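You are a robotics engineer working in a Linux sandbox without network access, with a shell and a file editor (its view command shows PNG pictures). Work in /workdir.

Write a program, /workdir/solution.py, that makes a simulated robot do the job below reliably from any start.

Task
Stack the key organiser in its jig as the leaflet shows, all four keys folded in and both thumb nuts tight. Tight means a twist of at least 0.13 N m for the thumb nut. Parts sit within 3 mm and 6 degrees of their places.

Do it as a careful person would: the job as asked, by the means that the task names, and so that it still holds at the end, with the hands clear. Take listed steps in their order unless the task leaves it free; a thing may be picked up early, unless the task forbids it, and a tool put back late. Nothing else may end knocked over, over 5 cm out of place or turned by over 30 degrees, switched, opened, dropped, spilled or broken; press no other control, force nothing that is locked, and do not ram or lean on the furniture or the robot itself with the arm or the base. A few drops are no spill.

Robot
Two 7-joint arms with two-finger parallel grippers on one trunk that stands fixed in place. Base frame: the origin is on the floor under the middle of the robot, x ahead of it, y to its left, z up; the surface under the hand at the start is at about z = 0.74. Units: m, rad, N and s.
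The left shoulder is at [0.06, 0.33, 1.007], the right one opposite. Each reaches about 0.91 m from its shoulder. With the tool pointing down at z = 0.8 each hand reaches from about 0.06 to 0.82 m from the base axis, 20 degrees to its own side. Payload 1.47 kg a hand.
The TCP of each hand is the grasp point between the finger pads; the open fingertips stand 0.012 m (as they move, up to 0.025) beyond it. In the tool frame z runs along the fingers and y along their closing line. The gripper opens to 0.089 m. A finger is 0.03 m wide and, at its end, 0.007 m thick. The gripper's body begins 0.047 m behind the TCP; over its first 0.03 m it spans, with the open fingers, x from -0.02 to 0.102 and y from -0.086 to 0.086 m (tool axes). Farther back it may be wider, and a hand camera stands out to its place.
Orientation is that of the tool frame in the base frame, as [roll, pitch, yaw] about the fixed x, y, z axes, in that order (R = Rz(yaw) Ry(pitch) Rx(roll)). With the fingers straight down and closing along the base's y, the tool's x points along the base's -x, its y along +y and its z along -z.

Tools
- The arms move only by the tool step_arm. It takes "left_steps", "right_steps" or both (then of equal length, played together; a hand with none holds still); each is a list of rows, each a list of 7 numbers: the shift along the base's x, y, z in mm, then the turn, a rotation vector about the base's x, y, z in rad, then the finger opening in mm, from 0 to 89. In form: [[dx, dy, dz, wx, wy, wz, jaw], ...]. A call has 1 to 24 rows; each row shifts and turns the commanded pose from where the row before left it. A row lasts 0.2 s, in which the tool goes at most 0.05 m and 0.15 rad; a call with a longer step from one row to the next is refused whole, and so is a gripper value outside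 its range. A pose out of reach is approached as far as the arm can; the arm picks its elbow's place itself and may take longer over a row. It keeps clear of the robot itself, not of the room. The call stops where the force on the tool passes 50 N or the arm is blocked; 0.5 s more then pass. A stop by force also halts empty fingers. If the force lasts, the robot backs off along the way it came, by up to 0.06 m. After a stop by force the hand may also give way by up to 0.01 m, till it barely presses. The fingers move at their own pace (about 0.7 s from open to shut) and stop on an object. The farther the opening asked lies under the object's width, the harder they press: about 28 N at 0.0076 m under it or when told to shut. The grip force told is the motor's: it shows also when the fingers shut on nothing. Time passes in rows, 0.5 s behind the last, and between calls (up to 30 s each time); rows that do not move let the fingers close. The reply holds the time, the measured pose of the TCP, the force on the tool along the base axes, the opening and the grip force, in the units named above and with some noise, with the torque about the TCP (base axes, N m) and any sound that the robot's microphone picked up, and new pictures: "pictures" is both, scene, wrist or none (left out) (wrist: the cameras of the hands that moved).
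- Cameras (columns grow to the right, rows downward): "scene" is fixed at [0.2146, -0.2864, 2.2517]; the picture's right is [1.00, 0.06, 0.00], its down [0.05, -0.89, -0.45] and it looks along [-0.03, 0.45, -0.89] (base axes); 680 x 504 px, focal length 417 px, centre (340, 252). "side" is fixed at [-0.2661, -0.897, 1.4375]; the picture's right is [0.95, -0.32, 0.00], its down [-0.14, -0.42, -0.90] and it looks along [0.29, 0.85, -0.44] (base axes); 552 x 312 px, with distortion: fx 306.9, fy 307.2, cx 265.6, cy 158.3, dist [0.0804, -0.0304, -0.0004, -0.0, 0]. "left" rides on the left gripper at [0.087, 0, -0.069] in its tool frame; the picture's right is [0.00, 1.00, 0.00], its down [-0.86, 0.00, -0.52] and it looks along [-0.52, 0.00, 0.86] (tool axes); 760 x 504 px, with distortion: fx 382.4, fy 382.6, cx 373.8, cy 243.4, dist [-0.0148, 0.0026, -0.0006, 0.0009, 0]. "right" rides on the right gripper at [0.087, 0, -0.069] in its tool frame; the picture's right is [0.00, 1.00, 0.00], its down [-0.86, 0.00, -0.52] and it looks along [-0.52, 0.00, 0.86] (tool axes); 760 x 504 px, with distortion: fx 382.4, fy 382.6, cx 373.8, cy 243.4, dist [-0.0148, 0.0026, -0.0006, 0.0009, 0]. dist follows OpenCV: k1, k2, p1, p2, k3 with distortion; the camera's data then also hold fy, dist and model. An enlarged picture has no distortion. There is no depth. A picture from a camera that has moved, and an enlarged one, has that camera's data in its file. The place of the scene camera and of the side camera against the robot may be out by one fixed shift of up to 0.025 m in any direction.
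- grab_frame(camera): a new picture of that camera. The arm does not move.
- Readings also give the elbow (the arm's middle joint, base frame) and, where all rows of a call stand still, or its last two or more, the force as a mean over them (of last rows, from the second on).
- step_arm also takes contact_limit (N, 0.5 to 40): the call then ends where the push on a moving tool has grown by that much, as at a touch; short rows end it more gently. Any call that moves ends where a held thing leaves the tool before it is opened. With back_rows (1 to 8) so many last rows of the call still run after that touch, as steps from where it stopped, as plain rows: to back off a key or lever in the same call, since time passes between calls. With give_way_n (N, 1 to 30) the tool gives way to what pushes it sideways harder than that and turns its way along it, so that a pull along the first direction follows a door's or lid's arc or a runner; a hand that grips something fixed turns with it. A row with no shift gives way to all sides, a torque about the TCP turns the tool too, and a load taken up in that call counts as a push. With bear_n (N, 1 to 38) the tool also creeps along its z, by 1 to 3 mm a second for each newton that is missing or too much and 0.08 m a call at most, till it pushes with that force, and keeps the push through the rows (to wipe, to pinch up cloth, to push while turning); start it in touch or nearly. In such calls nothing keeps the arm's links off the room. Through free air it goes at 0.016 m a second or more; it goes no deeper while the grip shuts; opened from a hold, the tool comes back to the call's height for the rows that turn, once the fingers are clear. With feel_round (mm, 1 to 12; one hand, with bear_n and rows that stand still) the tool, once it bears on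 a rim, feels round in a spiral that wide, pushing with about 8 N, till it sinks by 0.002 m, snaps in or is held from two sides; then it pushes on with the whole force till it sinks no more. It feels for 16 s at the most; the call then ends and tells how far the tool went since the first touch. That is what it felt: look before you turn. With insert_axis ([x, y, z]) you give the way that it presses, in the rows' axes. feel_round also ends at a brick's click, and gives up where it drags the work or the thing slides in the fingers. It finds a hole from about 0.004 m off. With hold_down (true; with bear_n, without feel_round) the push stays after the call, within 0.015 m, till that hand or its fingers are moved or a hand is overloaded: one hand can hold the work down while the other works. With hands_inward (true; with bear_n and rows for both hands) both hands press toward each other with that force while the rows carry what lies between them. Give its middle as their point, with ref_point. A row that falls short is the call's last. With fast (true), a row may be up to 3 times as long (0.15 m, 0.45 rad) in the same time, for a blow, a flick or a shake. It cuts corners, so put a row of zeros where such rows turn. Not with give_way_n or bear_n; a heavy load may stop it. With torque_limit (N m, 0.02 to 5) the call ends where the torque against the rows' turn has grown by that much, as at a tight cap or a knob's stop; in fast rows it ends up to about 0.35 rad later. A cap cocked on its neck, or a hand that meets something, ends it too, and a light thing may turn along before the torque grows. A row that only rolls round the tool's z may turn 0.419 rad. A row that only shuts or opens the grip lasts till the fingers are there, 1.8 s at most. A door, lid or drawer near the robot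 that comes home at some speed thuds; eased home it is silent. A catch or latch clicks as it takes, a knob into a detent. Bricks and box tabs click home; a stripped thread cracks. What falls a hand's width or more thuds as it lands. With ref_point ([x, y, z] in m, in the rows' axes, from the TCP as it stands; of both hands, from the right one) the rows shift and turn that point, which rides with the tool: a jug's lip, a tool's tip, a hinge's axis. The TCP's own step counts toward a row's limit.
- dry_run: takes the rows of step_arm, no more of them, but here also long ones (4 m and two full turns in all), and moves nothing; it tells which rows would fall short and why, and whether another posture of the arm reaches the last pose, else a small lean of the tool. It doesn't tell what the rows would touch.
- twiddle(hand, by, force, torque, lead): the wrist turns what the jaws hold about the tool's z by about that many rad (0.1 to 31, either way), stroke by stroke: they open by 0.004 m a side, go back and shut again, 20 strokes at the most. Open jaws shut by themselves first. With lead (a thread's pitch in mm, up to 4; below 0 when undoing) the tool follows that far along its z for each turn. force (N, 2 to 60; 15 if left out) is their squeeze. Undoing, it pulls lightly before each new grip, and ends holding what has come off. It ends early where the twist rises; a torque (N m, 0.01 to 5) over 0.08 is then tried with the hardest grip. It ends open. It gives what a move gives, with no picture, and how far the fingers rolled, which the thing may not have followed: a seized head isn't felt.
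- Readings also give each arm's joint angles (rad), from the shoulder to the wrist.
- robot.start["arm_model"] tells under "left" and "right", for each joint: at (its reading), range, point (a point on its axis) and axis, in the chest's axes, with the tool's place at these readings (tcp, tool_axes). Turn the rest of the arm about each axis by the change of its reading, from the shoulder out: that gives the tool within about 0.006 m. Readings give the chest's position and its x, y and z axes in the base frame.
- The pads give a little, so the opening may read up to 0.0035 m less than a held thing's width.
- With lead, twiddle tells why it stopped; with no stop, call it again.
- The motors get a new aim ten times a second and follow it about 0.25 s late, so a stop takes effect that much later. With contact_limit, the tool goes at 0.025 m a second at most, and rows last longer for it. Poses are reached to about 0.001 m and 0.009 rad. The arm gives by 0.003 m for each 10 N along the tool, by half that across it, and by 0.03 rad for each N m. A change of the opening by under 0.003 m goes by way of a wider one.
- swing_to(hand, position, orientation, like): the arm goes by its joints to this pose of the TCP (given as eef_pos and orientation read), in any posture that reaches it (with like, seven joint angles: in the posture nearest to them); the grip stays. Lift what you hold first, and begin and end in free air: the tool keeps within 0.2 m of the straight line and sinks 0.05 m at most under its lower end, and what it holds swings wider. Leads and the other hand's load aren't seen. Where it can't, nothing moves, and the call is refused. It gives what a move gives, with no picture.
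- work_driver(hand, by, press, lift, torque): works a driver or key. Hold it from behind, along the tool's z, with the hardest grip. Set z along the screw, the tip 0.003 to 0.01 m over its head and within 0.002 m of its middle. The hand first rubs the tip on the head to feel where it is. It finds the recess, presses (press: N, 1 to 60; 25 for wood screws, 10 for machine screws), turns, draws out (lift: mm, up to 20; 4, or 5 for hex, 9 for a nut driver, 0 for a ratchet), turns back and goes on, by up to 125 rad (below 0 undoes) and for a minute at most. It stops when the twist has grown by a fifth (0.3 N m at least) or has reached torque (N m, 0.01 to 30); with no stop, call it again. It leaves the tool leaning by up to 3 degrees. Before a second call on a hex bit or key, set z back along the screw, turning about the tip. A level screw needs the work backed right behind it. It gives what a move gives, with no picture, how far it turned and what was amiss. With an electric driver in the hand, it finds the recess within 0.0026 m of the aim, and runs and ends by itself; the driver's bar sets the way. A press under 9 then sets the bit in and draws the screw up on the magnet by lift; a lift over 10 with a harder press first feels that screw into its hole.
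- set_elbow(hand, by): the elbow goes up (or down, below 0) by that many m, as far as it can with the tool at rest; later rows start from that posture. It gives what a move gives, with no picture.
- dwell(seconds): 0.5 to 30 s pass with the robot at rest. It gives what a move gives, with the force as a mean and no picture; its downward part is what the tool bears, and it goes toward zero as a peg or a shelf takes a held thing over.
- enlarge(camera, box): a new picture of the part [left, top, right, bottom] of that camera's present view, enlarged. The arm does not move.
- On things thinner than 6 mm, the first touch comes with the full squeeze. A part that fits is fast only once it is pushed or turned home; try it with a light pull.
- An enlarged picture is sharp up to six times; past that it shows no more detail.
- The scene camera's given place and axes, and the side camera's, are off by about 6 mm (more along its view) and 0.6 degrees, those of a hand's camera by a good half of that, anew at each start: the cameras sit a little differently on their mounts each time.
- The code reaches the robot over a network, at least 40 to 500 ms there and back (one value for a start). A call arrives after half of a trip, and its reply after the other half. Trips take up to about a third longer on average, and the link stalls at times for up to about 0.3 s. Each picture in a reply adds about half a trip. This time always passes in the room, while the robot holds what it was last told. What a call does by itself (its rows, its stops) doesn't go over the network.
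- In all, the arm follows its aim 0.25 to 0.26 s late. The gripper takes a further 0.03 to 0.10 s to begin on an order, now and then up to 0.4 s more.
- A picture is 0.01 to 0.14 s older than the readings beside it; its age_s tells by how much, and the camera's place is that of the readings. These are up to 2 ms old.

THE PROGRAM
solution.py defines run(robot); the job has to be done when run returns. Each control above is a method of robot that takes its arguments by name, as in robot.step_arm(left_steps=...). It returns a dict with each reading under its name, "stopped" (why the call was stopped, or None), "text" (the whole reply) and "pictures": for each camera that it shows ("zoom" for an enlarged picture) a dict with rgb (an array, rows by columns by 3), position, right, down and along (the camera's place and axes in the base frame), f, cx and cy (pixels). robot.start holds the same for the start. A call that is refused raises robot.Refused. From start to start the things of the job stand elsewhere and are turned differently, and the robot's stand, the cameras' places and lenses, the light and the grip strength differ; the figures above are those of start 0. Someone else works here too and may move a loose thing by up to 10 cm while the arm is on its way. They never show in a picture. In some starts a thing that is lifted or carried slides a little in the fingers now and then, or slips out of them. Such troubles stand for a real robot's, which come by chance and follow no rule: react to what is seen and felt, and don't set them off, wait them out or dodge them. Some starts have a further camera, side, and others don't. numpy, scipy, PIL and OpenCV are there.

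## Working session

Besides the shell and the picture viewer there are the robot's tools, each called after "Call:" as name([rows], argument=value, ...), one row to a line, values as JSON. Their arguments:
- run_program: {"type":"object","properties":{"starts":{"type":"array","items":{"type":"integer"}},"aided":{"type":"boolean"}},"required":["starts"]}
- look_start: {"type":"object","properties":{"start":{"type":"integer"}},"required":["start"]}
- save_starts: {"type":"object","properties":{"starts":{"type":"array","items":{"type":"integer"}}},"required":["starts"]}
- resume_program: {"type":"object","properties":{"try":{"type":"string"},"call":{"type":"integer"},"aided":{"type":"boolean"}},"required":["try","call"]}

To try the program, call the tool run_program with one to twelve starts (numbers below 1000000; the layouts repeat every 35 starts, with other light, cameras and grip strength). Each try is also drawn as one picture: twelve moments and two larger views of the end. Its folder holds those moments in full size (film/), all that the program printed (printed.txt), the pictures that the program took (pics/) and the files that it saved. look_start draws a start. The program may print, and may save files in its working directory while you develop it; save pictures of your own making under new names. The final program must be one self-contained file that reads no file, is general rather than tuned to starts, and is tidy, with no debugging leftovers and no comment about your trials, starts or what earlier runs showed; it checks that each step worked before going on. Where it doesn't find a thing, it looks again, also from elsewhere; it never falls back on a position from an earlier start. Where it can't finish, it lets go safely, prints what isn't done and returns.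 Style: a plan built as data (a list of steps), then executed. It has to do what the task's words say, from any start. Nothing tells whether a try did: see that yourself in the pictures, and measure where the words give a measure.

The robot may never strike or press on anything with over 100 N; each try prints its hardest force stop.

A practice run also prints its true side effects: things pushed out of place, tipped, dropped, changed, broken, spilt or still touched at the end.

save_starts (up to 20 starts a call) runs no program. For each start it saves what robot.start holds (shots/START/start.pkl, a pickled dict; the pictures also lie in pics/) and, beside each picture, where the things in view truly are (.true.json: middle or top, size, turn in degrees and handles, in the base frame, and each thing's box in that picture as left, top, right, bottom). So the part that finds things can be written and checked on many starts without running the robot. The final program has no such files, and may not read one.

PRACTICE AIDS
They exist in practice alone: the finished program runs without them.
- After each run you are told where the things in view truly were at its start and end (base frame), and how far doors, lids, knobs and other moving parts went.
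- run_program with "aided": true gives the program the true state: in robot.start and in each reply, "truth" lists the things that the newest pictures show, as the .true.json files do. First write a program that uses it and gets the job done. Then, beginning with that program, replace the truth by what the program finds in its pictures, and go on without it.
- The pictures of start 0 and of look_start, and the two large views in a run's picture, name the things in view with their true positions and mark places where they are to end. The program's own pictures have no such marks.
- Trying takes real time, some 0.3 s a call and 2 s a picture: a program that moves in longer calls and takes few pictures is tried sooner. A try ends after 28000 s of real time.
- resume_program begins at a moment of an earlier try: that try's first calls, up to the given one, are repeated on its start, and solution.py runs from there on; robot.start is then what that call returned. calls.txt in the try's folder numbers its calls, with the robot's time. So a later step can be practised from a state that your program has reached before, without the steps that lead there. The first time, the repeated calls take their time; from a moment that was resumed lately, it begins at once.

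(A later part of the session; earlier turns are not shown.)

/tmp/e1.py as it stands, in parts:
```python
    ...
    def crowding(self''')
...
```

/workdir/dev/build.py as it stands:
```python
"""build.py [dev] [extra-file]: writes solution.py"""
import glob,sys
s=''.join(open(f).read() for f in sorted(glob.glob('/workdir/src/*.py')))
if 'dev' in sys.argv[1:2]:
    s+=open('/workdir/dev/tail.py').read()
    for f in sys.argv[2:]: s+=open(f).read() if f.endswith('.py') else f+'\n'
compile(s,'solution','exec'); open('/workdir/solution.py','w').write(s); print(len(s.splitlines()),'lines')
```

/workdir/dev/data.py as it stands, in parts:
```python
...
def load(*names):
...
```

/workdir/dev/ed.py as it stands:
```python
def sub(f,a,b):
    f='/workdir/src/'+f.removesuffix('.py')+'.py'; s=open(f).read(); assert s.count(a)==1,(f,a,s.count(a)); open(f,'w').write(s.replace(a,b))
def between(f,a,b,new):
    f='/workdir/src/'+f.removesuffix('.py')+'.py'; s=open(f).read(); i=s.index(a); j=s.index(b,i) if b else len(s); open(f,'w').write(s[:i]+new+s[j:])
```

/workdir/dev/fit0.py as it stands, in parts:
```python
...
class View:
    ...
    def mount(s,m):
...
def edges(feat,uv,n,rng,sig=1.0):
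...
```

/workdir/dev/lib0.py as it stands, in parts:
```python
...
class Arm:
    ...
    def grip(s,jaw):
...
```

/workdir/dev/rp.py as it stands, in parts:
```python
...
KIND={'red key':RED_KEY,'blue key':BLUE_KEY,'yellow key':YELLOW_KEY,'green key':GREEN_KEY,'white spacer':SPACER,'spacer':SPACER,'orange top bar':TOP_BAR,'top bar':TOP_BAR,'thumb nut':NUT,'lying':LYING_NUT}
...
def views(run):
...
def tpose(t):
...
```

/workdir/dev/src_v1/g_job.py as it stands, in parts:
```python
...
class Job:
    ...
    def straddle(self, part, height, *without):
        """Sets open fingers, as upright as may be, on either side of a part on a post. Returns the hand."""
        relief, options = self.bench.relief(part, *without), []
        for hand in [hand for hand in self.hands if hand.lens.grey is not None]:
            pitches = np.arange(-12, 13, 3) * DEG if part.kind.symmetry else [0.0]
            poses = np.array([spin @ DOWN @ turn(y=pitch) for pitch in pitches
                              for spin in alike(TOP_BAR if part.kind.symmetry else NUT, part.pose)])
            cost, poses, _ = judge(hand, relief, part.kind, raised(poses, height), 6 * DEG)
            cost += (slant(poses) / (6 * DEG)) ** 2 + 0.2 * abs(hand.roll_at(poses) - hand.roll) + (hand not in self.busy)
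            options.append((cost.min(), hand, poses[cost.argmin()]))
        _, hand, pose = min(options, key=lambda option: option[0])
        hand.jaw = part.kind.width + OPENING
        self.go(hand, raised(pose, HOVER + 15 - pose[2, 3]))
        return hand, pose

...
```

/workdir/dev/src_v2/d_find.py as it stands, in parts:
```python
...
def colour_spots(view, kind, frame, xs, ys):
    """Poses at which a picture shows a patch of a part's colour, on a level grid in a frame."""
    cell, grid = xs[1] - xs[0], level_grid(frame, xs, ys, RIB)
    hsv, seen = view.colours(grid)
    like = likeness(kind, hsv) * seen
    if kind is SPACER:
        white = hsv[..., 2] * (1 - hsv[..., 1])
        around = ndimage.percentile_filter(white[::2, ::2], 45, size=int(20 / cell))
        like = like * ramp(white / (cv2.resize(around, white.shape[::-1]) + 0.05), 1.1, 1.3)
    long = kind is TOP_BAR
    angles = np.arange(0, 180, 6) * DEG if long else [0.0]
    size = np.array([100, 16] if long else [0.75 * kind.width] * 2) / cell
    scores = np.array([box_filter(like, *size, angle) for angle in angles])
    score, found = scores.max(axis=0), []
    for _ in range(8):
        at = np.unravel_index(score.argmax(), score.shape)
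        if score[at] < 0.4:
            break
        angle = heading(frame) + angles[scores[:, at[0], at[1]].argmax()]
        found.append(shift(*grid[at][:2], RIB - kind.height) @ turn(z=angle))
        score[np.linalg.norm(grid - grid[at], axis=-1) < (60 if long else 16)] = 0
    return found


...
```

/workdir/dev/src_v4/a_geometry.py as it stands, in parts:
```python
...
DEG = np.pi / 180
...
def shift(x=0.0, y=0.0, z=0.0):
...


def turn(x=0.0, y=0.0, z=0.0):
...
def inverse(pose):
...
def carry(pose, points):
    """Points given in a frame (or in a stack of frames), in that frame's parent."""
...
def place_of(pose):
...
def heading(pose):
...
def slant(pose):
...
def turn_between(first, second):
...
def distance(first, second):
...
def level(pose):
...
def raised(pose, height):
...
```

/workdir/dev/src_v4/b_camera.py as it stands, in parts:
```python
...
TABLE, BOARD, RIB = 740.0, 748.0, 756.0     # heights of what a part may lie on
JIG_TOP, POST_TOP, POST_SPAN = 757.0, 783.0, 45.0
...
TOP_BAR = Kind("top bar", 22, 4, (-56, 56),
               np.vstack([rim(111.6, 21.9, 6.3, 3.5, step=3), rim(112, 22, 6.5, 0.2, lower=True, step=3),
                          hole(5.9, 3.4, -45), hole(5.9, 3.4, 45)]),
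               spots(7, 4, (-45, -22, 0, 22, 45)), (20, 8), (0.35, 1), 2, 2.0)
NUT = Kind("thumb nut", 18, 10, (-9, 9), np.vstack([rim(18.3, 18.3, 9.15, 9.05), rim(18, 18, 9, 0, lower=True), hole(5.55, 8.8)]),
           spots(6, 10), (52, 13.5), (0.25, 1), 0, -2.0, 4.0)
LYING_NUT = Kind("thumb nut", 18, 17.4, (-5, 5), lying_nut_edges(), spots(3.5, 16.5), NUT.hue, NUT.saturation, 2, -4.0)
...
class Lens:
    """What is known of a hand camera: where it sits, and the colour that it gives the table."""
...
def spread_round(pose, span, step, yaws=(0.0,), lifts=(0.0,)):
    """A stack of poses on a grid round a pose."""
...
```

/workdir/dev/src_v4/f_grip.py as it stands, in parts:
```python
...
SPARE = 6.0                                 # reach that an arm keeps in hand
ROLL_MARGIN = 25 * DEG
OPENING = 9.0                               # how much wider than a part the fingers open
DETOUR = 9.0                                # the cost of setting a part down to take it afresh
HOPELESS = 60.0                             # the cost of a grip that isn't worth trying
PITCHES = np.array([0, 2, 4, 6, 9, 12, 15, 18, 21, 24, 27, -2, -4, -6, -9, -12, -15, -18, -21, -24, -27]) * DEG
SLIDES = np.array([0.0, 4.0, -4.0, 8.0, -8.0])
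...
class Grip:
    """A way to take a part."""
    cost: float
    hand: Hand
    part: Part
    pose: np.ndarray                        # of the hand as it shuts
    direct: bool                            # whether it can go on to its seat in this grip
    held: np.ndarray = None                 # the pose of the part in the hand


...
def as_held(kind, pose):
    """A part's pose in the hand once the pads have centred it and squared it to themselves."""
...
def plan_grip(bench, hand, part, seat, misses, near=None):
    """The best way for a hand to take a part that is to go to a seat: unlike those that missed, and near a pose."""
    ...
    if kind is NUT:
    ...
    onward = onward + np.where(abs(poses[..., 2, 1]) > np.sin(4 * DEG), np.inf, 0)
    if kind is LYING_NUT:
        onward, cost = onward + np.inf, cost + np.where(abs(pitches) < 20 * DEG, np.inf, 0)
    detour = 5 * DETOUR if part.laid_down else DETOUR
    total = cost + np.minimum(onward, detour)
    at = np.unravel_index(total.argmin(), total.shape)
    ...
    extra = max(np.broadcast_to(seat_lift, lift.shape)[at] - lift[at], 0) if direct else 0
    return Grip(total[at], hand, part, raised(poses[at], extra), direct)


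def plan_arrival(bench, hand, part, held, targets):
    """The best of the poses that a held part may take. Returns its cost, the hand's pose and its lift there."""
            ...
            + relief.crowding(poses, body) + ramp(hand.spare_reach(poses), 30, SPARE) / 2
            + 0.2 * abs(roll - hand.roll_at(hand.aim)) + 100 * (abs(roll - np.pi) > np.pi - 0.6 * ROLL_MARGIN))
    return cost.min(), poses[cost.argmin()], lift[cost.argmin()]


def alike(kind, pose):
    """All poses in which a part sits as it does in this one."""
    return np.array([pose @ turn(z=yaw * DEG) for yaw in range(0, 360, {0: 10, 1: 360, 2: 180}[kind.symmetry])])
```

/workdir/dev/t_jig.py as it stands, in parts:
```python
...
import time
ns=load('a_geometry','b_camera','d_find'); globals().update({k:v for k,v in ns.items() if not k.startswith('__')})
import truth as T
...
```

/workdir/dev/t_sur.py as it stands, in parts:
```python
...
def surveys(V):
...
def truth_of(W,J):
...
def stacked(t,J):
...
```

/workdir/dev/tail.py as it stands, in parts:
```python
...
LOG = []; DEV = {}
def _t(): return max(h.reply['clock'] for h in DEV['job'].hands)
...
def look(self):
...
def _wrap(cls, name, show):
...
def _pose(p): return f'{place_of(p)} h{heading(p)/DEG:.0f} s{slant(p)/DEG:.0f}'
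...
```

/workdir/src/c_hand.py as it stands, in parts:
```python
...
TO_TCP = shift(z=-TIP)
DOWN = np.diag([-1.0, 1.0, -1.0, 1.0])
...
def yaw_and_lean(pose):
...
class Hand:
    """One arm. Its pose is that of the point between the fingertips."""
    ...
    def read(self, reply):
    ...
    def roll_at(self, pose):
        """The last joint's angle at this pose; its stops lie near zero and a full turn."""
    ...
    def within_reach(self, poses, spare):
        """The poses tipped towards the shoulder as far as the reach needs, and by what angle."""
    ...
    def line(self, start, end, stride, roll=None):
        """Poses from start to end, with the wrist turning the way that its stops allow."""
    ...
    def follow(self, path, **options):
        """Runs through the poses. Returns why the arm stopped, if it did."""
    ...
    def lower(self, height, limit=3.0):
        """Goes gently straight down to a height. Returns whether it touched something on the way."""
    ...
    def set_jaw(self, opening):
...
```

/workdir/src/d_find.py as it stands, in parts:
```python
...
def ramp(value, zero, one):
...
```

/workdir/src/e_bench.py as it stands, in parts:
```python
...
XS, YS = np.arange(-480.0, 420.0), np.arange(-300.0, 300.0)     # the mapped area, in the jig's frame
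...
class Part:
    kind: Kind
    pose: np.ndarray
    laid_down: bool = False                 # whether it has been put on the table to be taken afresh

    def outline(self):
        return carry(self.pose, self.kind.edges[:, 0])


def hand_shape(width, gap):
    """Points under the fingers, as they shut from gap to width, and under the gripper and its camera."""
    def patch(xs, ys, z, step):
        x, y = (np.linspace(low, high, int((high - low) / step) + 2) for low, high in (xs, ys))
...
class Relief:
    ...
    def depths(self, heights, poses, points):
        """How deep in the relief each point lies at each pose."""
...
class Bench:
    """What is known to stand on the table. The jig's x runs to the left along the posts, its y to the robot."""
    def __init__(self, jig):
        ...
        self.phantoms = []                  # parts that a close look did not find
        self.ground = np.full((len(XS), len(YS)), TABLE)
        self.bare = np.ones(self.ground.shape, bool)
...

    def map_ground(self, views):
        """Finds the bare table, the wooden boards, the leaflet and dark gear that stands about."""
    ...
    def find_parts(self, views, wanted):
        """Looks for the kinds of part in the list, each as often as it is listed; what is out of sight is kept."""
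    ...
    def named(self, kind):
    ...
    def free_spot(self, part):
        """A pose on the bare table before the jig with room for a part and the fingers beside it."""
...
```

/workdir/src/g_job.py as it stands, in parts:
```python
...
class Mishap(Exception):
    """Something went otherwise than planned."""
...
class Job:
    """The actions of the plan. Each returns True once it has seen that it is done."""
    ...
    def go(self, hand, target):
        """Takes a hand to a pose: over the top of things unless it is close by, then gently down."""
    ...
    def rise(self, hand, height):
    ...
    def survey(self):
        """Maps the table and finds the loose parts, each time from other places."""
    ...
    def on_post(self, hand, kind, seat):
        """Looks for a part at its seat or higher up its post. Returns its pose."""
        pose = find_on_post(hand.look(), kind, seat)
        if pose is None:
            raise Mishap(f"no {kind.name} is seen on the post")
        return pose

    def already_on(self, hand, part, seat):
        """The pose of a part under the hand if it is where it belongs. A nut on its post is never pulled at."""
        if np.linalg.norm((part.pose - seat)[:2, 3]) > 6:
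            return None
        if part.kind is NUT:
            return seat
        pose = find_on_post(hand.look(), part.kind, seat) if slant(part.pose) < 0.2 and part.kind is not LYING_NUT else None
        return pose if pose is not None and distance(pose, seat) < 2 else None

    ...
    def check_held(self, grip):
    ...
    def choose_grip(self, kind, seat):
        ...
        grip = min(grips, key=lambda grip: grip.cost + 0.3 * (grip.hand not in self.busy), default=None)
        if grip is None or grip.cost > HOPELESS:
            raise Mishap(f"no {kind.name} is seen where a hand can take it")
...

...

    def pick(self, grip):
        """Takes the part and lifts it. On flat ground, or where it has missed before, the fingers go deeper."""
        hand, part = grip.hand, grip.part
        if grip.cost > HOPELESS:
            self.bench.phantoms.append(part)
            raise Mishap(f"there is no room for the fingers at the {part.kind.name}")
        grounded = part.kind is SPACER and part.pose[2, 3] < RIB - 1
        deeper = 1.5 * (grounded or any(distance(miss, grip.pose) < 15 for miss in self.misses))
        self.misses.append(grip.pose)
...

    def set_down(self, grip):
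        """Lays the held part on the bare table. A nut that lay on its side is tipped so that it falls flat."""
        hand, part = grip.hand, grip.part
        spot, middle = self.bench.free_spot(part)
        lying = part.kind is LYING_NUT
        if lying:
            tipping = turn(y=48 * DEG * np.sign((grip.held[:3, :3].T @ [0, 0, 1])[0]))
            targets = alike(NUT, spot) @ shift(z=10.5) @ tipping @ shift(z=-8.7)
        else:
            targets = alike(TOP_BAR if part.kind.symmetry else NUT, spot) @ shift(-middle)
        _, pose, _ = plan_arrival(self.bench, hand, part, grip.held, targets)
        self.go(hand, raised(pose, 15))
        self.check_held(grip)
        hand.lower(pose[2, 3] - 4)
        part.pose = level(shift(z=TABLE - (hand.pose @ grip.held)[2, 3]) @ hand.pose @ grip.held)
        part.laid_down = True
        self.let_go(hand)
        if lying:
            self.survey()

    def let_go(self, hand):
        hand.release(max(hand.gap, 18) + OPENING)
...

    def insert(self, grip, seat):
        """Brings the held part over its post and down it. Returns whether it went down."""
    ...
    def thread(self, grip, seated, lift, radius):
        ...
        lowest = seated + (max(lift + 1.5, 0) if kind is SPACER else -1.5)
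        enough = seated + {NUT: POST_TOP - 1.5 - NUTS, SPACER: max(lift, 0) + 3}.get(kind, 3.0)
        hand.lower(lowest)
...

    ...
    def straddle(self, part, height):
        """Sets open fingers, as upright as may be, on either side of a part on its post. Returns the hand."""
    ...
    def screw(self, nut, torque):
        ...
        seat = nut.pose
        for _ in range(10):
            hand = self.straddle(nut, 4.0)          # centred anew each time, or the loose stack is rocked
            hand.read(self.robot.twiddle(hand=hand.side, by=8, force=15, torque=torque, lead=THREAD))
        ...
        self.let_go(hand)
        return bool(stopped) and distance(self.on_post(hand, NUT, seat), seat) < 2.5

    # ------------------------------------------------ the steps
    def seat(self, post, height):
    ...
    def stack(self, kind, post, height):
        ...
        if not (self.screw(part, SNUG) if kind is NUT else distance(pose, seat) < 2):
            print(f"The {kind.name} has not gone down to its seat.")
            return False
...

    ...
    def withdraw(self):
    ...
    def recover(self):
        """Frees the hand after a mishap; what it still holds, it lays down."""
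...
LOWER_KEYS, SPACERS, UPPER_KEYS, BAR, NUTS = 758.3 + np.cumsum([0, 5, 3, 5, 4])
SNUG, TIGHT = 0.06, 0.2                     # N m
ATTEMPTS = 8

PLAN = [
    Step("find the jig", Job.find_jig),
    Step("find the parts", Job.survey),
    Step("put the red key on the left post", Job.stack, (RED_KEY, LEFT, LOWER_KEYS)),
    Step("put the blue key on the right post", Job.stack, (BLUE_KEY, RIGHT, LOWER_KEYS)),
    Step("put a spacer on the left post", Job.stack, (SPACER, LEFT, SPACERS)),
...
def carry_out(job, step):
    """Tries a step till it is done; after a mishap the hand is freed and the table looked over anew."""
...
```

View /workdir/dev/v.png

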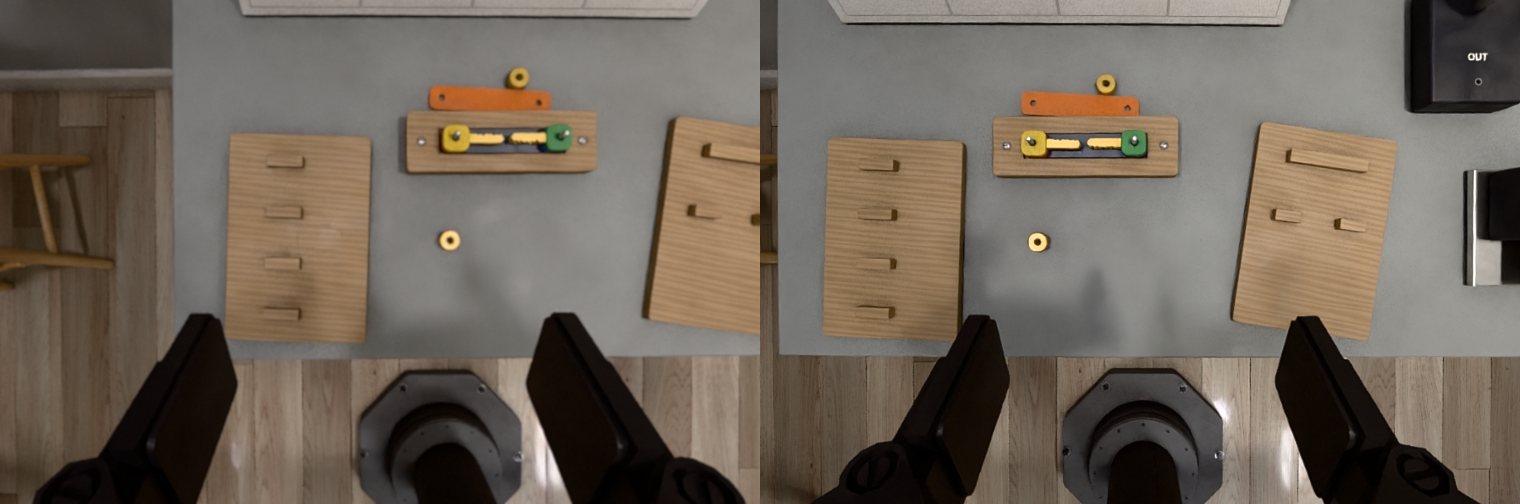

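```bash
cd /workdir; cat > /tmp/e2.py <<'EOF'
import sys; sys.path.insert(0,'/workdir/dev')
from ed import *
sub('a_geometry','(20, 8), (0.35, 1), 2, 2.0)','(20, 8), (0.35, 1), 2, 4.5)')
sub('a_geometry','(0.25, 1), 0, -2.0, 4.0)','(0.25, 1), 0, -1.0, 4.0)')
sub('e_bench','''    laid_down: bool = False                 # whether it has been put on the table to be taken afresh
''','''    laid_down: bool = False                 # whether it has been put on the table to be taken afresh
    inverted: bool = False                  # a nut's thread bites one way up only, and its two faces look alike
''')
sub('e_bench','''        return carry(self.pose, self.kind.edges[:, 0])
''','''        return carry(self.pose, self.kind.edges[:, 0])

    def tipping(self):
        """How far a nut is to be tipped over to fall from its side on its face, or from its wrong face on its side."""
        return 48 * DEG if self.kind is LYING_NUT else 75 * DEG * self.inverted
''')
sub('e_bench','''        self.ground = np.full((len(XS)''','''        self.top_side = np.zeros(3)         # where the top of a nut points that is half turned over
        self.ground = np.full((len(XS)''')
sub('f_grip','''    held: np.ndarray = None ''','''    tipping: float                          # the change of pitch with which it is to be set down otherwise
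    held: np.ndarray = None ''')
between('f_grip','    if kind is LYING_NUT:\n        onward, cost','    total = cost','''    tipping = np.where(PITCHES > 0, -1, 1) * part.tipping()
    if part.tipping():
        landing = pitches + tipping[:, None]
        cost += np.where(abs(landing - 15 * DEG) < 43 * DEG, (landing / (15 * DEG)) ** 2, np.inf)
        cost += 20 * (poses[..., :3, 0] @ bench.top_side * tipping[:, None] < 0)
    if part.tipping() or kind is NUT and slant(part.pose) > 10 * DEG:
        onward = onward + np.inf
    detour = 5 * DETOUR if part.laid_down and not part.tipping() else DETOUR
''')
sub('f_grip','raised(poses[at], extra), direct)','raised(poses[at], extra), direct, tipping[at[1]])')
sub('f_grip','''            + 0.2 * abs(roll - hand.roll_at(hand.aim)) + 100 * (abs(roll - np.pi) > np.pi - 0.6 * ROLL_MARGIN))
    return cost.min(), poses[cost.argmin()], lift[cost.argmin()]
''','''            + 0.2 * abs(roll - hand.roll_at(hand.aim)) + 100 * (abs(roll - np.pi) > np.pi - 0.6 * ROLL_MARGIN)
            + 15 * ramp(slant(poses), 30 * DEG, 55 * DEG) * abs(roll - np.pi))
    return cost.min(), poses[cost.argmin()], lift[cost.argmin()]


def plan_drag(bench, hand, part):
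    """Where shut fingers can press on a part that is hemmed in, and the shift that brings it into the open."""
    relief, top = bench.relief(part), level(part.pose @ shift(z=part.kind.height))
    poses, tipped = hand.within_reach(spread_round(top, 4, 4, np.arange(0, 360, 15) * DEG) @ DOWN, SPARE + DRAG)
    fingers, body = hand_shape(0, 0)
    cost = (np.maximum(relief.lift(poses, fingers) + 1, 0) ** 2 + relief.crowding(poses, body) + distance(poses, top) / 4
            + slant(poses @ turn(y=0)) / (5 * DEG) + (abs(hand.roll_at(poses) - np.pi) / 2) ** 4)
    ways = np.array([shift(DRAG * np.cos(way), DRAG * np.sin(way)) for way in np.arange(0, 360, 15) * DEG])
    outline = part.kind.edges[:, 0] * [1, 1, 0]
    stages = [(relief.close, np.eye(4) + share * (ways - np.eye(4))) for share in (0.15, 0.5, 1)] + [(relief.wide - 6, ways)]
    jam = sum(relief.depths(heights, moved @ part.pose, outline).clip(0, 8).mean(axis=-1) for heights, moved in stages)
    return poses[cost.argmin()], ways[np.argmin(jam + distance(ways @ part.pose, bench.free_spot(part)[0]) / 200)]
''')
sub('f_grip','poses, tipped = hand.within_reach(spread_round(top','poses, _ = hand.within_reach(spread_round(top')
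sub('f_grip','slant(poses @ turn(y=0))','slant(poses)')
sub('f_grip','''PITCHES = np.array([0, 2''','''DRAG = 25.0                                 # how far a part is slid that no grip can take
PITCHES = np.array([0, 2''')
sub('g_job','''        if grip is None or grip.cost > HOPELESS:''','''        if grip is None or grip.cost == np.inf:''')
sub('g_job','''        if part.kind is NUT:
            return seat
''','''        if part.kind is NUT:
            return None if part.inverted else seat
''')
sub('g_job','A nut on its post is never pulled at.','A nut that may have bitten is never pulled at.')
between('g_job','        if grip.cost > HOPELESS:\n            self.bench.phantoms','        grounded =','')
sub('g_job','any(distance(miss, grip.pose) < 15 for miss in self.misses))','self.missed(grip) > 0)')
sub('g_job','''    def pick(self, grip):''','''    def missed(self, grip):
        return sum(distance(miss, grip.pose) < 15 for miss in self.misses)

    def drag(self, hand, part):
        """Slides a part that can't be taken where it lies into the open, with the shut fingers pressing on it."""
        press, way = plan_drag(self.bench, hand, part)
        hand.jaw = 0.0
        self.go(hand, raised(press, 15))
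        hand.lower(press[2, 3] - 4)
        hand.follow(hand.line(hand.aim, way @ hand.aim, 2.0), bear_n=4)
        hand.aim = hand.pose
        self.rise(hand, 30)
        self.survey()

    def pick(self, grip):''')
between('g_job','    def set_down(self','    def let_go','''    def set_down(self, grip):
        """Lays the held part on the bare table; a nut that is the wrong way up is tipped so that it falls over."""
        hand, part = grip.hand, grip.part
        spot, middle = self.bench.free_spot(part)
        if grip.tipping:
            tipped = turn(y=grip.tipping * np.sign(grip.held[1, 1]))
            targets = alike(NUT, spot) @ shift(z=10.5) @ tipped @ shift(z=-part.kind.height / 2)
        else:
            targets = alike(TOP_BAR if part.kind.symmetry else NUT, spot) @ shift(-middle)
        _, pose, lift = plan_arrival(self.bench, hand, part, grip.held, targets)
        self.go(hand, raised(pose, max(lift, 0) + 12))
        self.check_held(grip)
        hand.lower(pose[2, 3] - 4)
        part.pose = level(shift(z=TABLE - (hand.pose @ grip.held)[2, 3]) @ hand.pose @ grip.held)
        part.laid_down = True
        self.let_go(hand)
        if grip.tipping:
            self.bench.top_side, part.inverted = hand.pose[:3, 0] * [1, 1, 0] * part.inverted, False
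            self.survey()

''')
sub('g_job','{NUT: POST_TOP - 1.5 - NUTS,','{NUT: POST_TOP - 2 - NUTS,')
sub('g_job','''        for _ in range(10):
            hand = self.straddle(nut, 4.0) ''','''        for _ in range(8):
            hand = self.straddle(nut, 4.0) ''')
sub('g_job','''        return bool(stopped) and distance(self.on_post(hand, NUT, seat), seat) < 2.5
''','''        seated = distance(self.on_post(hand, NUT, seat), seat) < 2
        nut.inverted = seated and not stopped
        return seated and not nut.inverted
''')
sub('g_job','''        if pose is None:
            self.pick(grip)
''','''        if pose is None:
            if grip.cost > HOPELESS or self.missed(grip) > 1:
                self.drag(hand, part)
                return False
            self.pick(grip)
''')
sub('g_job','print(f"The {kind.name} has not gone down to its seat.")','print(f"The {kind.name} is not yet fast on its seat.")')
sub('g_job','ATTEMPTS = 8','ATTEMPTS = 12')
EOF
python3 /tmp/e2.py && cat >> dev/tail.py <<'EOF'
_wrap(Job, 'drag', lambda s, r, h, p: f'{h.side[0]} {p.kind.name} from {_pose(p.pose)}')
EOF
cat > dev/resume.py <<'EOF'
"resume.py run first last [extra code]: builds a dev solution that takes the plan up at step first"
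import sys,pickle,subprocess
run,a,b=sys.argv[1],int(sys.argv[2]),int(sys.argv[3])
L=pickle.load(open(f'/workdir/runs/{run}/log.pkl','rb')); lens={l['side']:(l['mount'].tolist(),l['grey'].tolist()) for l in L if l['grey'] is not None}
code=f'''
def run(robot):
    job = Job(robot, [s.arguments[0] for s in PLAN[{a}:] if s.action is Job.stack])
    for h in job.hands:
        m, g = {lens}[h.side]; h.lens = Lens(np.array(m), np.array(g)); h.jaw = max(h.gap, 27)
    job.bench = Bench(np.array({L[-1]['jig'].tolist()}))
    job.bench.stacked = [Part(s.arguments[0], job.seat(*s.arguments[1:])) for s in PLAN[:{a}] if s.action is Job.stack]
    job.busy = sorted(job.hands, key=lambda h: h.pose[2, 3])[:1]
    job.recover(); job.survey()
    PREP(job)
    for step in PLAN[{a}:{b}]:
        if not carry_out(job, step): print('FAILED', step.text); break
    job.withdraw()
def PREP(job): pass
'''
subprocess.run(['python3','/workdir/dev/build.py','dev',code]+sys.argv[4:])
EOF
cat > dev/x_fakescrew.py <<'EOF'

def _fake_screw(self, nut, torque):
    hand = self.busy[0]
    if hand.pose[2, 3] < 900: hand.look()
    T = min((t for t in hand.reply['truth'] if t['name'] == 'thumb nut'), key=lambda t: np.linalg.norm(1000 * np.array(t['centre']) - place_of(nut.pose)))
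    off = 1000 * np.array(T['centre']) - place_of(nut.pose)
    print('  FAKE screw', off, T['tilt'])
    if np.linalg.norm(off[:2]) > 3 or off[2] > 11: raise Mishap('fake screw: no nut on the post')
    nut.inverted = T['tilt'] > 150
    return not nut.inverted
Job.screw = _fake_screw
EOF
python3 dev/resume.py 025_start142 12 13 dev/x_fakescrew.py
```

```text
1526 lines
Traceback (most recent call last):
  File "/tmp/e2.py", line 3, in <module>
    sub('a_geometry','(20, 8), (0.35, 1), 2, 2.0)','(20, 8), (0.35, 1), 2, 4.5)')
    ~~~^^^^^^^^^^^^^^^^^^^^^^^^^^^^^^^^^^^^^^^^^^^^^^^^^^^^^^^^^^^^^^^^^^^^^^^^^^
  File "/workdir/dev/ed.py", line 2, in sub
    f='/workdir/src/'+f.removesuffix('.py')+'.py'; s=open(f).read(); assert s.count(a)==1,(f,a,s.count(a)); open(f,'w').write(s.replace(a,b))
                                                                            ^^^^^^^^^^^^^
AssertionError: ('/workdir/src/a_geometry.py', '(20, 8), (0.35, 1), 2, 2.0)', 0)
```

```bash
cd /workdir; sed -i "s/sub('a_geometry'/sub('b_camera'/" /tmp/e2.py; python3 /tmp/e2.py && echo "_wrap(Job, 'drag', lambda s, r, h, p: f'{h.side[0]} {p.kind.name} from {_pose(p.pose)}')" >> dev/tail.py; tail -3 dev/tail.py; cat > dev/t_drag.py <<'EOF'
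from t_sur import *
V,J=views('025_start144'); W=surveys(V)[1]; T=truth_of(W,J); b=Bench(J)
b.stacked=[Part(KIND[t['name']],tpose(t)) for t in T if stacked(t,J)]
b.map_ground(W); b.find_parts(W,[TOP_BAR,NUT,NUT])
H=[Hand(FakeRobot,s) for s in('left','right')]
seat=J@shift(0,0,BAR-TABLE)
for h in H:
    p=b.named(TOP_BAR)[0]; g=plan_grip(b,h,p,seat,[]); print(h.side,g.cost,place_of(g.pose))
    t0=time.time(); press,way=plan_drag(b,h,p); print(place_of(press),yaw_and_lean(press)[0]/DEG,slant(press)/DEG,place_of(way),time.time()-t0)
    n=Part(NUT,J@shift(-45,0,NUTS-TABLE),inverted=True); b.stacked.append(Part(TOP_BAR,seat)); b.loose.append(n)
    g=plan_grip(b,h,n,n.pose,[]); y,l=yaw_and_lean(g.pose); print('flip',g.cost,place_of(g.pose),y/DEG,l/DEG,g.tipping/DEG,place_of(inverse(g.pose)@n.pose@shift(z=5)))
    held=as_held(NUT,inverse(g.pose)@n.pose); spot,_=b.free_spot(n); h.aim=g.pose
    targets = alike(NUT, spot) @ shift(z=10.5) @ turn(y=g.tipping*np.sign(held[1,1])) @ shift(z=-5)
    c,pose,lift=plan_arrival(b,h,n,held,targets); y,l=yaw_and_lean(pose); print('land',c,place_of(pose),y/DEG,l/DEG,lift,h.roll_at(pose)/DEG)
    b.loose.remove(n); b.stacked.pop()
    for ts in ([0,0,0],pose[:3,0]*[1,1,0]):
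        b.top_side=np.array(ts,float); n=Part(LYING_NUT,spot@turn(z=y-heading(spot)),laid_down=True)
        g=plan_grip(b,h,n,seat,[]); y2,l=yaw_and_lean(g.pose); print('second',g.cost,place_of(g.pose),y2/DEG,l/DEG,g.tipping/DEG)
    b.top_side=np.zeros(3)
EOF
cd dev; python3 t_drag.py
```

```text
    if ch: print(f"  {reply['clock']:.0f} YAW", *ch)
Hand.read = read
_wrap(Job, 'drag', lambda s, r, h, p: f'{h.side[0]} {p.kind.name} from {_pose(p.pose)}')
left 110.54451351167938 [721.1  71.7 757.5]
[725.1  71.7 744. ] 176.86019485393652 4.280084997988473 [ 17.7 -17.7   0. ] 0.04215574264526367
flip 27.732145634832904 [679.9  19.9 778.2] 59.87795971718234 [-10.5 -18.2] 75.0 [-0.7  0.  -1.9]
land 1.2595459232492112 [596.7  64.1 750. ] 149.87795971718236 [-46.7  27.1] 2.1733953634925456 176.23537512135326
second 15.31568519553744 [595.   65.1 745.4] 149.87795971718236 [-18.2  10.5] -48.0
second 16.55096297331522 [595.   65.1 744. ] 149.87795971718236 [10.4 -6. ] 48.0
right 114.21870252990523 [720.9  68.  762.9]
[725.1  67.7 744. ] -168.13980514606348 18.484105816954308 [ 17.7 -17.7   0. ] 0.034581661224365234
flip 27.78689276217274 [679.9  19.9 778.2] 99.87795971718238 [  3.6 -20.7] 75.0 [-0.7 -0.  -1.9]
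land 1.2548844412653606 [596.5  66.4 750. ] -140.12204028281764 [-41.4 -34.6] 2.1733953634925456 176.57623919360083
second 15.314487248970643 [595.   65.1 745.4] -140.12204028281764 [-16.1 -13.5] -48.0
second 17.06614094136745 [595.   65.1 744. ] -140.12204028281764 [6.9 5.8] 48.0
```

```bash
cd /workdir; cat > dev/resume.py <<'EOF'
"resume.py run:clock:first:last[,..] [extra code]: builds a dev solution that takes the plan up at step first"
import sys,pickle,subprocess
C={}
for spec in sys.argv[1].split(','):
    run,t,a,b=spec.split(':')
    L=pickle.load(open(f'/workdir/runs/{run}/log.pkl','rb')); lens={l['side']:(l['mount'].tolist(),l['grey'].tolist()) for l in L if l['grey'] is not None}
    C[float(t)]=(lens,L[-1]['jig'].tolist(),int(a),int(b))
code=f'''
def run(robot):
    C = {C}; lens, jig, a, b = C[min(C, key=lambda t: abs(t - robot.start['clock']))]
    job = Job(robot, [s.arguments[0] for s in PLAN[a:] if s.action is Job.stack])
    for h in job.hands:
        if h.side in lens: m, g = lens[h.side]; h.lens = Lens(np.array(m), np.array(g))
        h.jaw = min(max(h.gap, 27), 89)
    job.bench = Bench(np.array(jig))
    job.bench.stacked = [Part(s.arguments[0], job.seat(*s.arguments[1:])) for s in PLAN[:a] if s.action is Job.stack]
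    job.busy = sorted(job.hands, key=lambda h: h.pose[2, 3])[:1]
    job.recover(); job.survey()
    PREP(job)
    for step in PLAN[a:b]:
        if not carry_out(job, step): print('FAILED', step.text); break
    job.withdraw()
def PREP(job): pass
'''
subprocess.run(['python3','/workdir/dev/build.py','dev',code]+sys.argv[2:])
EOF
python3 dev/resume.py 025_start142:789:12:13,025_start144:438:10:11 dev/x_fakescrew.py
```

```text
1573 lines
```

Call:
resume_program(try="025_start144", call=207, aided=true)

```text
start 144: the program ran to its end; ended at 924 s after 179 calls; force stops 0; side effects: none; picture: runs/026_start144/film.png
truly, at the start (base frame, m): red key middle [0.571, 0.251, 0.758], turned -92.0 degrees; blue key middle [0.663, 0.248, 0.758], turned -92.0 degrees; yellow key middle [0.526, 0.252, 0.758], turned -92.0 degrees; green key middle [0.617, 0.249, 0.758], turned -92.0 degrees; white spacer middle [0.616, -0.122, 0.757], turned -98.0 degrees; white spacer middle [0.607, -0.181, 0.757], turned -98.0 degrees; orange top bar middle [0.667, -0.159, 0.758], turned -98.0 degrees; thumb nut middle [0.739, 0.046, 0.745], turned 59.0 degrees; thumb nut middle [0.592, 0.111, 0.745], turned -21.0 degrees; ribbed beech board middle [0.594, 0.25, 0.748], turned -92.0 degrees; ribbed beech board middle [0.602, -0.15, 0.748], turned -98.0 degrees; bottom bar middle [0.68, 0.065, 0.768], turned -90.0 degrees
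truly, at the end (base frame, m): blue key middle [0.68, 0.035, 0.761], turned 90.0 degrees; green key middle [0.68, 0.035, 0.769], turned 90.0 degrees; orange top bar middle [0.68, 0.065, 0.773], turned -90.0 degrees; thumb nut middle [0.754, 0.037, 0.745], turned 80.0 degrees; thumb nut middle [0.592, 0.111, 0.745], turned -21.0 degrees; recorder middle [0.625, -0.665, 0.767], turned -90.0 degrees; camera middle [0.605, -0.355, 0.781], turned -90.0 degrees; blue plug middle [0.72, -0.452, 0.746], turned 0.0 degrees; white plug middle [0.755, -0.427, 0.746], turned 0.0 degrees; ribbed beech board middle [0.594, 0.25, 0.748], turned -92.0 degrees; yellow plug middle [0.79, -0.407, 0.746], turned 0.0 degrees
  447 unwind r twist 0.57 err 0.0
  476 find_parts [680.   64.9 740. ] h90 s0 | thu[592 111 740] thu[740  47 740] top[721  72 740]
  506 unwind r twist 0.50 err 0.3
  518 approach c110.5 [720.9  71.3 740. ] h-93 s0
  544 unwind l twist 0.50 err 0.3
  555 find_parts [680.   64.9 740. ] h90 s0 | thu[592 111 740] top[733  51 740] thu[754  37 740]
  555 drag l top bar from [720.9  71.3 740. ] h-93 s0
  579 unwind r twist 0.54 err 0.4
  589 approach c111.0 [732.7  50.4 740. ] h-94 s0
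  612 unwind l twist 0.37 err 0.1
  634 find_parts [680.   64.9 740. ] h90 s0 | thu[592 111 740] thu[754  37 740] top[735  74 740]
  634 drag l top bar from [732.7  50.4 740. ] h-94 s0
  660 unwind r twist 0.43 err 0.3
  672 approach c110.8 [734.9  73.3 740. ] h-93 s0
  709 find_parts [680.   64.9 740. ] h90 s0 | thu[592 111 740] thu[754  37 740] top[736  98 740]
  709 drag l top bar from [734.9  73.3 740. ] h-93 s0
  743 approach c110.7 [736.1  97.9 740. ] h-93 s0
  771 unwind l twist 0.69 err 0.4
  781 find_parts [680.   64.9 740. ] h90 s0 | thu[592 111 740] thu[754  37 740] top[737 121 740]
  781 drag l top bar from [736.1  97.9 740. ] h-93 s0
  803 unwind r twist 0.42 err 0.3
  814 approach c110.5 [736.7 121.2 740. ] h-93 s0
  837 unwind l twist 0.36 err 0.4
  858 find_parts [680.   64.9 740. ] h90 s0 | thu[592 111 740] thu[754  37 740] top[738 144 740]
  858 drag l top bar from [736.7 121.2 740. ] h-93 s0
  898 approach c7.1 [738.3 143.5 740. ] h-93 s0
  906 pick l top bar c7.1 direct slant18 held[-8.8  0.   2.9] gap22.1 roll103 tw0.3
  909 see_held [-8.6  0.   2.8] h0 s18
  914 jog 0.2
  914 insert True [-0.1  0.1  0.2] F[0.2, 0.5, 1.2]
  918 on_post [-0.4 -0.   0. ] h-0 s0
```

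Call:
resume_program(try="025_start142", call=306, aided=true)

```text
start 142: the program ran to its end; ended at 1004 s after 97 calls; force stops 0; side effects: none; picture: runs/027_start142/film.png
truly, at the start (base frame, m): red key middle [0.655, 0.317, 0.758], turned -97.0 degrees; blue key middle [0.746, 0.305, 0.758], turned -97.0 degrees; yellow key middle [0.609, 0.323, 0.758], turned -97.0 degrees; green key middle [0.701, 0.311, 0.758], turned -97.0 degrees; white spacer middle [0.609, -0.04, 0.757], turned -94.0 degrees; white spacer middle [0.605, -0.1, 0.757], turned -94.0 degrees; orange top bar middle [0.663, -0.074, 0.758], turned -94.0 degrees; thumb nut middle [0.61, -0.213, 0.745], turned 43.0 degrees; thumb nut middle [0.557, 0.195, 0.745], turned 73.0 degrees; ribbed beech board middle [0.597, -0.069, 0.748], turned -94.0 degrees; camera middle [0.605, -0.305, 0.781], turned -90.0 degrees; bottom bar middle [0.68, 0.115, 0.768], turned -90.0 degrees; microphone middle [0.77, -0.235, 0.82], turned -90.0 degrees
truly, at the end (base frame, m): red key middle [0.679, 0.144, 0.761], turned -90.0 degrees; blue key middle [0.68, 0.085, 0.761], turned 90.0 degrees; yellow key middle [0.68, 0.144, 0.769], turned -90.0 degrees; green key middle [0.68, 0.085, 0.769], turned 91.0 degrees; white spacer middle [0.679, 0.07, 0.765], turned -87.0 degrees; white spacer middle [0.68, 0.159, 0.765], turned -66.0 degrees; orange top bar middle [0.68, 0.115, 0.773], turned -90.0 degrees; thumb nut middle [0.68, 0.07, 0.785], turned 137.0 degrees; thumb nut middle [0.68, 0.16, 0.78], turned 83.0 degrees; recorder middle [0.625, -0.615, 0.767], turned -90.0 degrees; camera middle [0.605, -0.305, 0.781], turned -90.0 degrees; ribbed beech board middle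 [0.678, 0.314, 0.748], turned -97.0 degrees
  808 unwind l twist 0.65 err 0.3
  816 find_parts [680. 115. 740.] h90 s0 | thu[681  70 775]
  FAKE screw [ 0.1 -0.   4.7] 180
The thumb nut is not yet fast on its seat.
  846 approach c27.7 [680.5  70.1 775.3] h90 s0
  852 pick l thumb nut c27.7 VIA slant21 held[1.1 0.  2.8] gap18.0 roll93 tw0.2
  868 unwind l twist 0.53 err 0.1
  874 unwind l twist 0.27 err 0.5
  879 unwind l twist 0.79 err 0.2
  888 find_parts [680. 115. 740.] h90 s0 | thu[591 115 740]
  888 set_down [599.3 113.1 740. ] h160 s0
  910 approach c16.6 [593.1 113.4 740. ] h161 s0
  916 pick l thumb nut c16.6 VIA slant12 held[1.5 0.  3.3] gap16.2 roll183 tw0.2
  932 unwind l twist 0.10 err 0.3
  950 find_parts [680. 115. 740.] h90 s0 | thu[591 153 740]
  950 set_down [601.2 149.9 740. ] h160 s0
  984 pick l thumb nut c0.0 direct slant0 held[-0.3  0.   0.6] gap16.7 roll178 tw0.1
  988 see_held [-0.5  0.   0.6] h180 s0
  995 insert True [-0.3  0.   4.2] F[0.4, 0.3, 0.7]
  999 on_post [0. 0. 4.] h0 s0
  FAKE screw [ 0.1 -0.   9.7] 0
```

```bash
cd /workdir; cat > /tmp/e3.py <<'EOF'
import sys; sys.path.insert(0,'/workdir/dev')
from ed import *
between('f_grip','    outline = part.kind.edges[:, 0] * [1, 1, 0]','def alike','''    outline = part.kind.edges[:, 0] * [1, 1, 0]
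    jam = sum(relief.depths(relief.close, (np.eye(4) + share * (ways - np.eye(4))) @ part.pose, outline).clip(0, 8).mean(axis=-1)
              for share in (0.1, 0.5, 1))
    grips = ways[:, None] @ alike(part.kind, level(part.pose)) @ DOWN
    cramp = relief.lift(grips, hand_shape(part.kind.width, part.kind.width + 2 * OPENING)[0]).clip(0, 8).min(axis=1)
    astray = distance(ways @ part.pose, bench.free_spot(part)[0]) / 100
    return poses[cost.argmin()], ways[np.argmin(jam + cramp / 2 + astray)]


''')
sub('f_grip','DRAG = 25.0 ','DRAG = 28.0 ')
EOF
python3 /tmp/e3.py; cd dev; python3 t_drag.py | grep -A1 "^left\|^right"; sed -n '/^def plan_drag/,/^def alike/p' ../src/f_grip.py
```

```text
left 110.54451351167938 [721.1  71.7 757.5]
[725.1  71.7 744. ] 86.86019485393652 4.929302711057424 [28.  0.  0.] 0.0336461067199707
--
right 114.21870252990523 [720.9  68.  762.9]
[725.1  67.7 744. ] -168.13980514606348 19.24933095522448 [28.  0.  0.] 0.03112626075744629
def plan_drag(bench, hand, part):
    """Where shut fingers can press on a part that is hemmed in, and the shift that brings it into the open."""
    relief, top = bench.relief(part), level(part.pose @ shift(z=part.kind.height))
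    poses, _ = hand.within_reach(spread_round(top, 4, 4, np.arange(0, 360, 15) * DEG) @ DOWN, SPARE + DRAG)
    fingers, body = hand_shape(0, 0)
    cost = (np.maximum(relief.lift(poses, fingers) + 1, 0) ** 2 + relief.crowding(poses, body) + distance(poses, top) / 4
            + slant(poses) / (5 * DEG) + (abs(hand.roll_at(poses) - np.pi) / 2) ** 4)
    ways = np.array([shift(DRAG * np.cos(way), DRAG * np.sin(way)) for way in np.arange(0, 360, 15) * DEG])
    outline = part.kind.edges[:, 0] * [1, 1, 0]
    jam = sum(relief.depths(relief.close, (np.eye(4) + share * (ways - np.eye(4))) @ part.pose, outline).clip(0, 8).mean(axis=-1)
              for share in (0.1, 0.5, 1))
    grips = ways[:, None] @ alike(part.kind, level(part.pose)) @ DOWN
    cramp = relief.lift(grips, hand_shape(part.kind.width, part.kind.width + 2 * OPENING)[0]).clip(0, 8).min(axis=1)
    astray = distance(ways @ part.pose, bench.free_spot(part)[0]) / 100
    return poses[cost.argmin()], ways[np.argmin(jam + cramp / 2 + astray)]


def alike(kind, pose):
```

```bash
cd /workdir; cat > dev/x_drops.py <<'EOF'

import random
_DROP = dict(rng=None, seen=set())
_bring0, _held0, _follow0 = Job.bring, Job.see_held, Hand.follow
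def _rng(job):
    if _DROP['rng'] is None: _DROP['rng'] = random.Random(int(1e3 * abs(job.bench.jig[:2, 3].sum()) + 1e4 * job.hands[0].lens.mount[0, 3]))
    return _DROP['rng']
def _bring(self, hand, target):
    n = len(self.wanted)
    if n not in _DROP['seen']:
        _DROP['seen'].add(n); u = _rng(self).random()
        if u < 0.42:
            def cut(path, **o):
                del hand.follow
                k = max(2, int(len(path) * _rng(self).uniform(0.25, 0.98)))
                if k > 22: hand.follow(path[:k - 22]); path, k = path[k - 22:], 22
                tcps = [p @ TO_TCP for p in [hand.aim] + path[:k]]
                rows = [[*map(float, place_of(b) - place_of(a)), *map(float, turn_between(a, b)), 0.0] for a, b in zip(tcps, tcps[1:])]
                hand.jaw = rows[-1][6] = rows[-2][6] = hand.gap + 6
                hand.read(hand.robot.step_arm(**{hand.side + '_steps': rows})); hand.aim = hand.pose
                print(f'  TEST DROP {self.grip.part.kind.name} at {place_of(inverse(self.bench.jig) @ hand.pose)}', flush=True)
                return 'test drop'
            hand.follow = cut
        elif u < 0.55: _DROP['hover'] = True
    return _bring0(self, hand, target)
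def _held(self, grip):
    _held0(self, grip)
    if _DROP.pop('hover', False):
        grip.hand.set_jaw(grip.hand.gap + 6); print(f'  TEST DROP at hover {grip.part.kind.name}', flush=True); raise Mishap('test drop')
Job.bring, Job.see_held = _bring, _held
_survey0 = Job.survey
def _survey(self):
    if _t() > 1700: print('TEST TIMEOUT'); raise SystemExit
    r = _survey0(self)
    T = {}
    for l in LOG[-4:]:
        for t in l['truth'] or []:
            if any(k in t['name'] for k in ('key', 'nut', 'spacer', 'top bar')): T[t['name'], tuple(np.round(np.array(t['centre']) * 200))] = t
    if self.surveys > 1: print('  TRUE', ' '.join(f"{t['name'].split()[-1][:3]}{np.round(np.array(t['centre']) * 1000).astype(int)}t{t['tilt']}" for t in T.values() if t['tilt'] > 3 or t['centre'][2] < 0.7555), flush=True)
    return r
Job.survey = _survey
for s in PLAN:
    if s.action is _survey0: s.action = _survey
EOF
python3 dev/build.py dev dev/x_fakescrew.py dev/x_drops.py "PLAN[:] = PLAN[:13] + PLAN[-1:]"
```

```text
1603 lines
```

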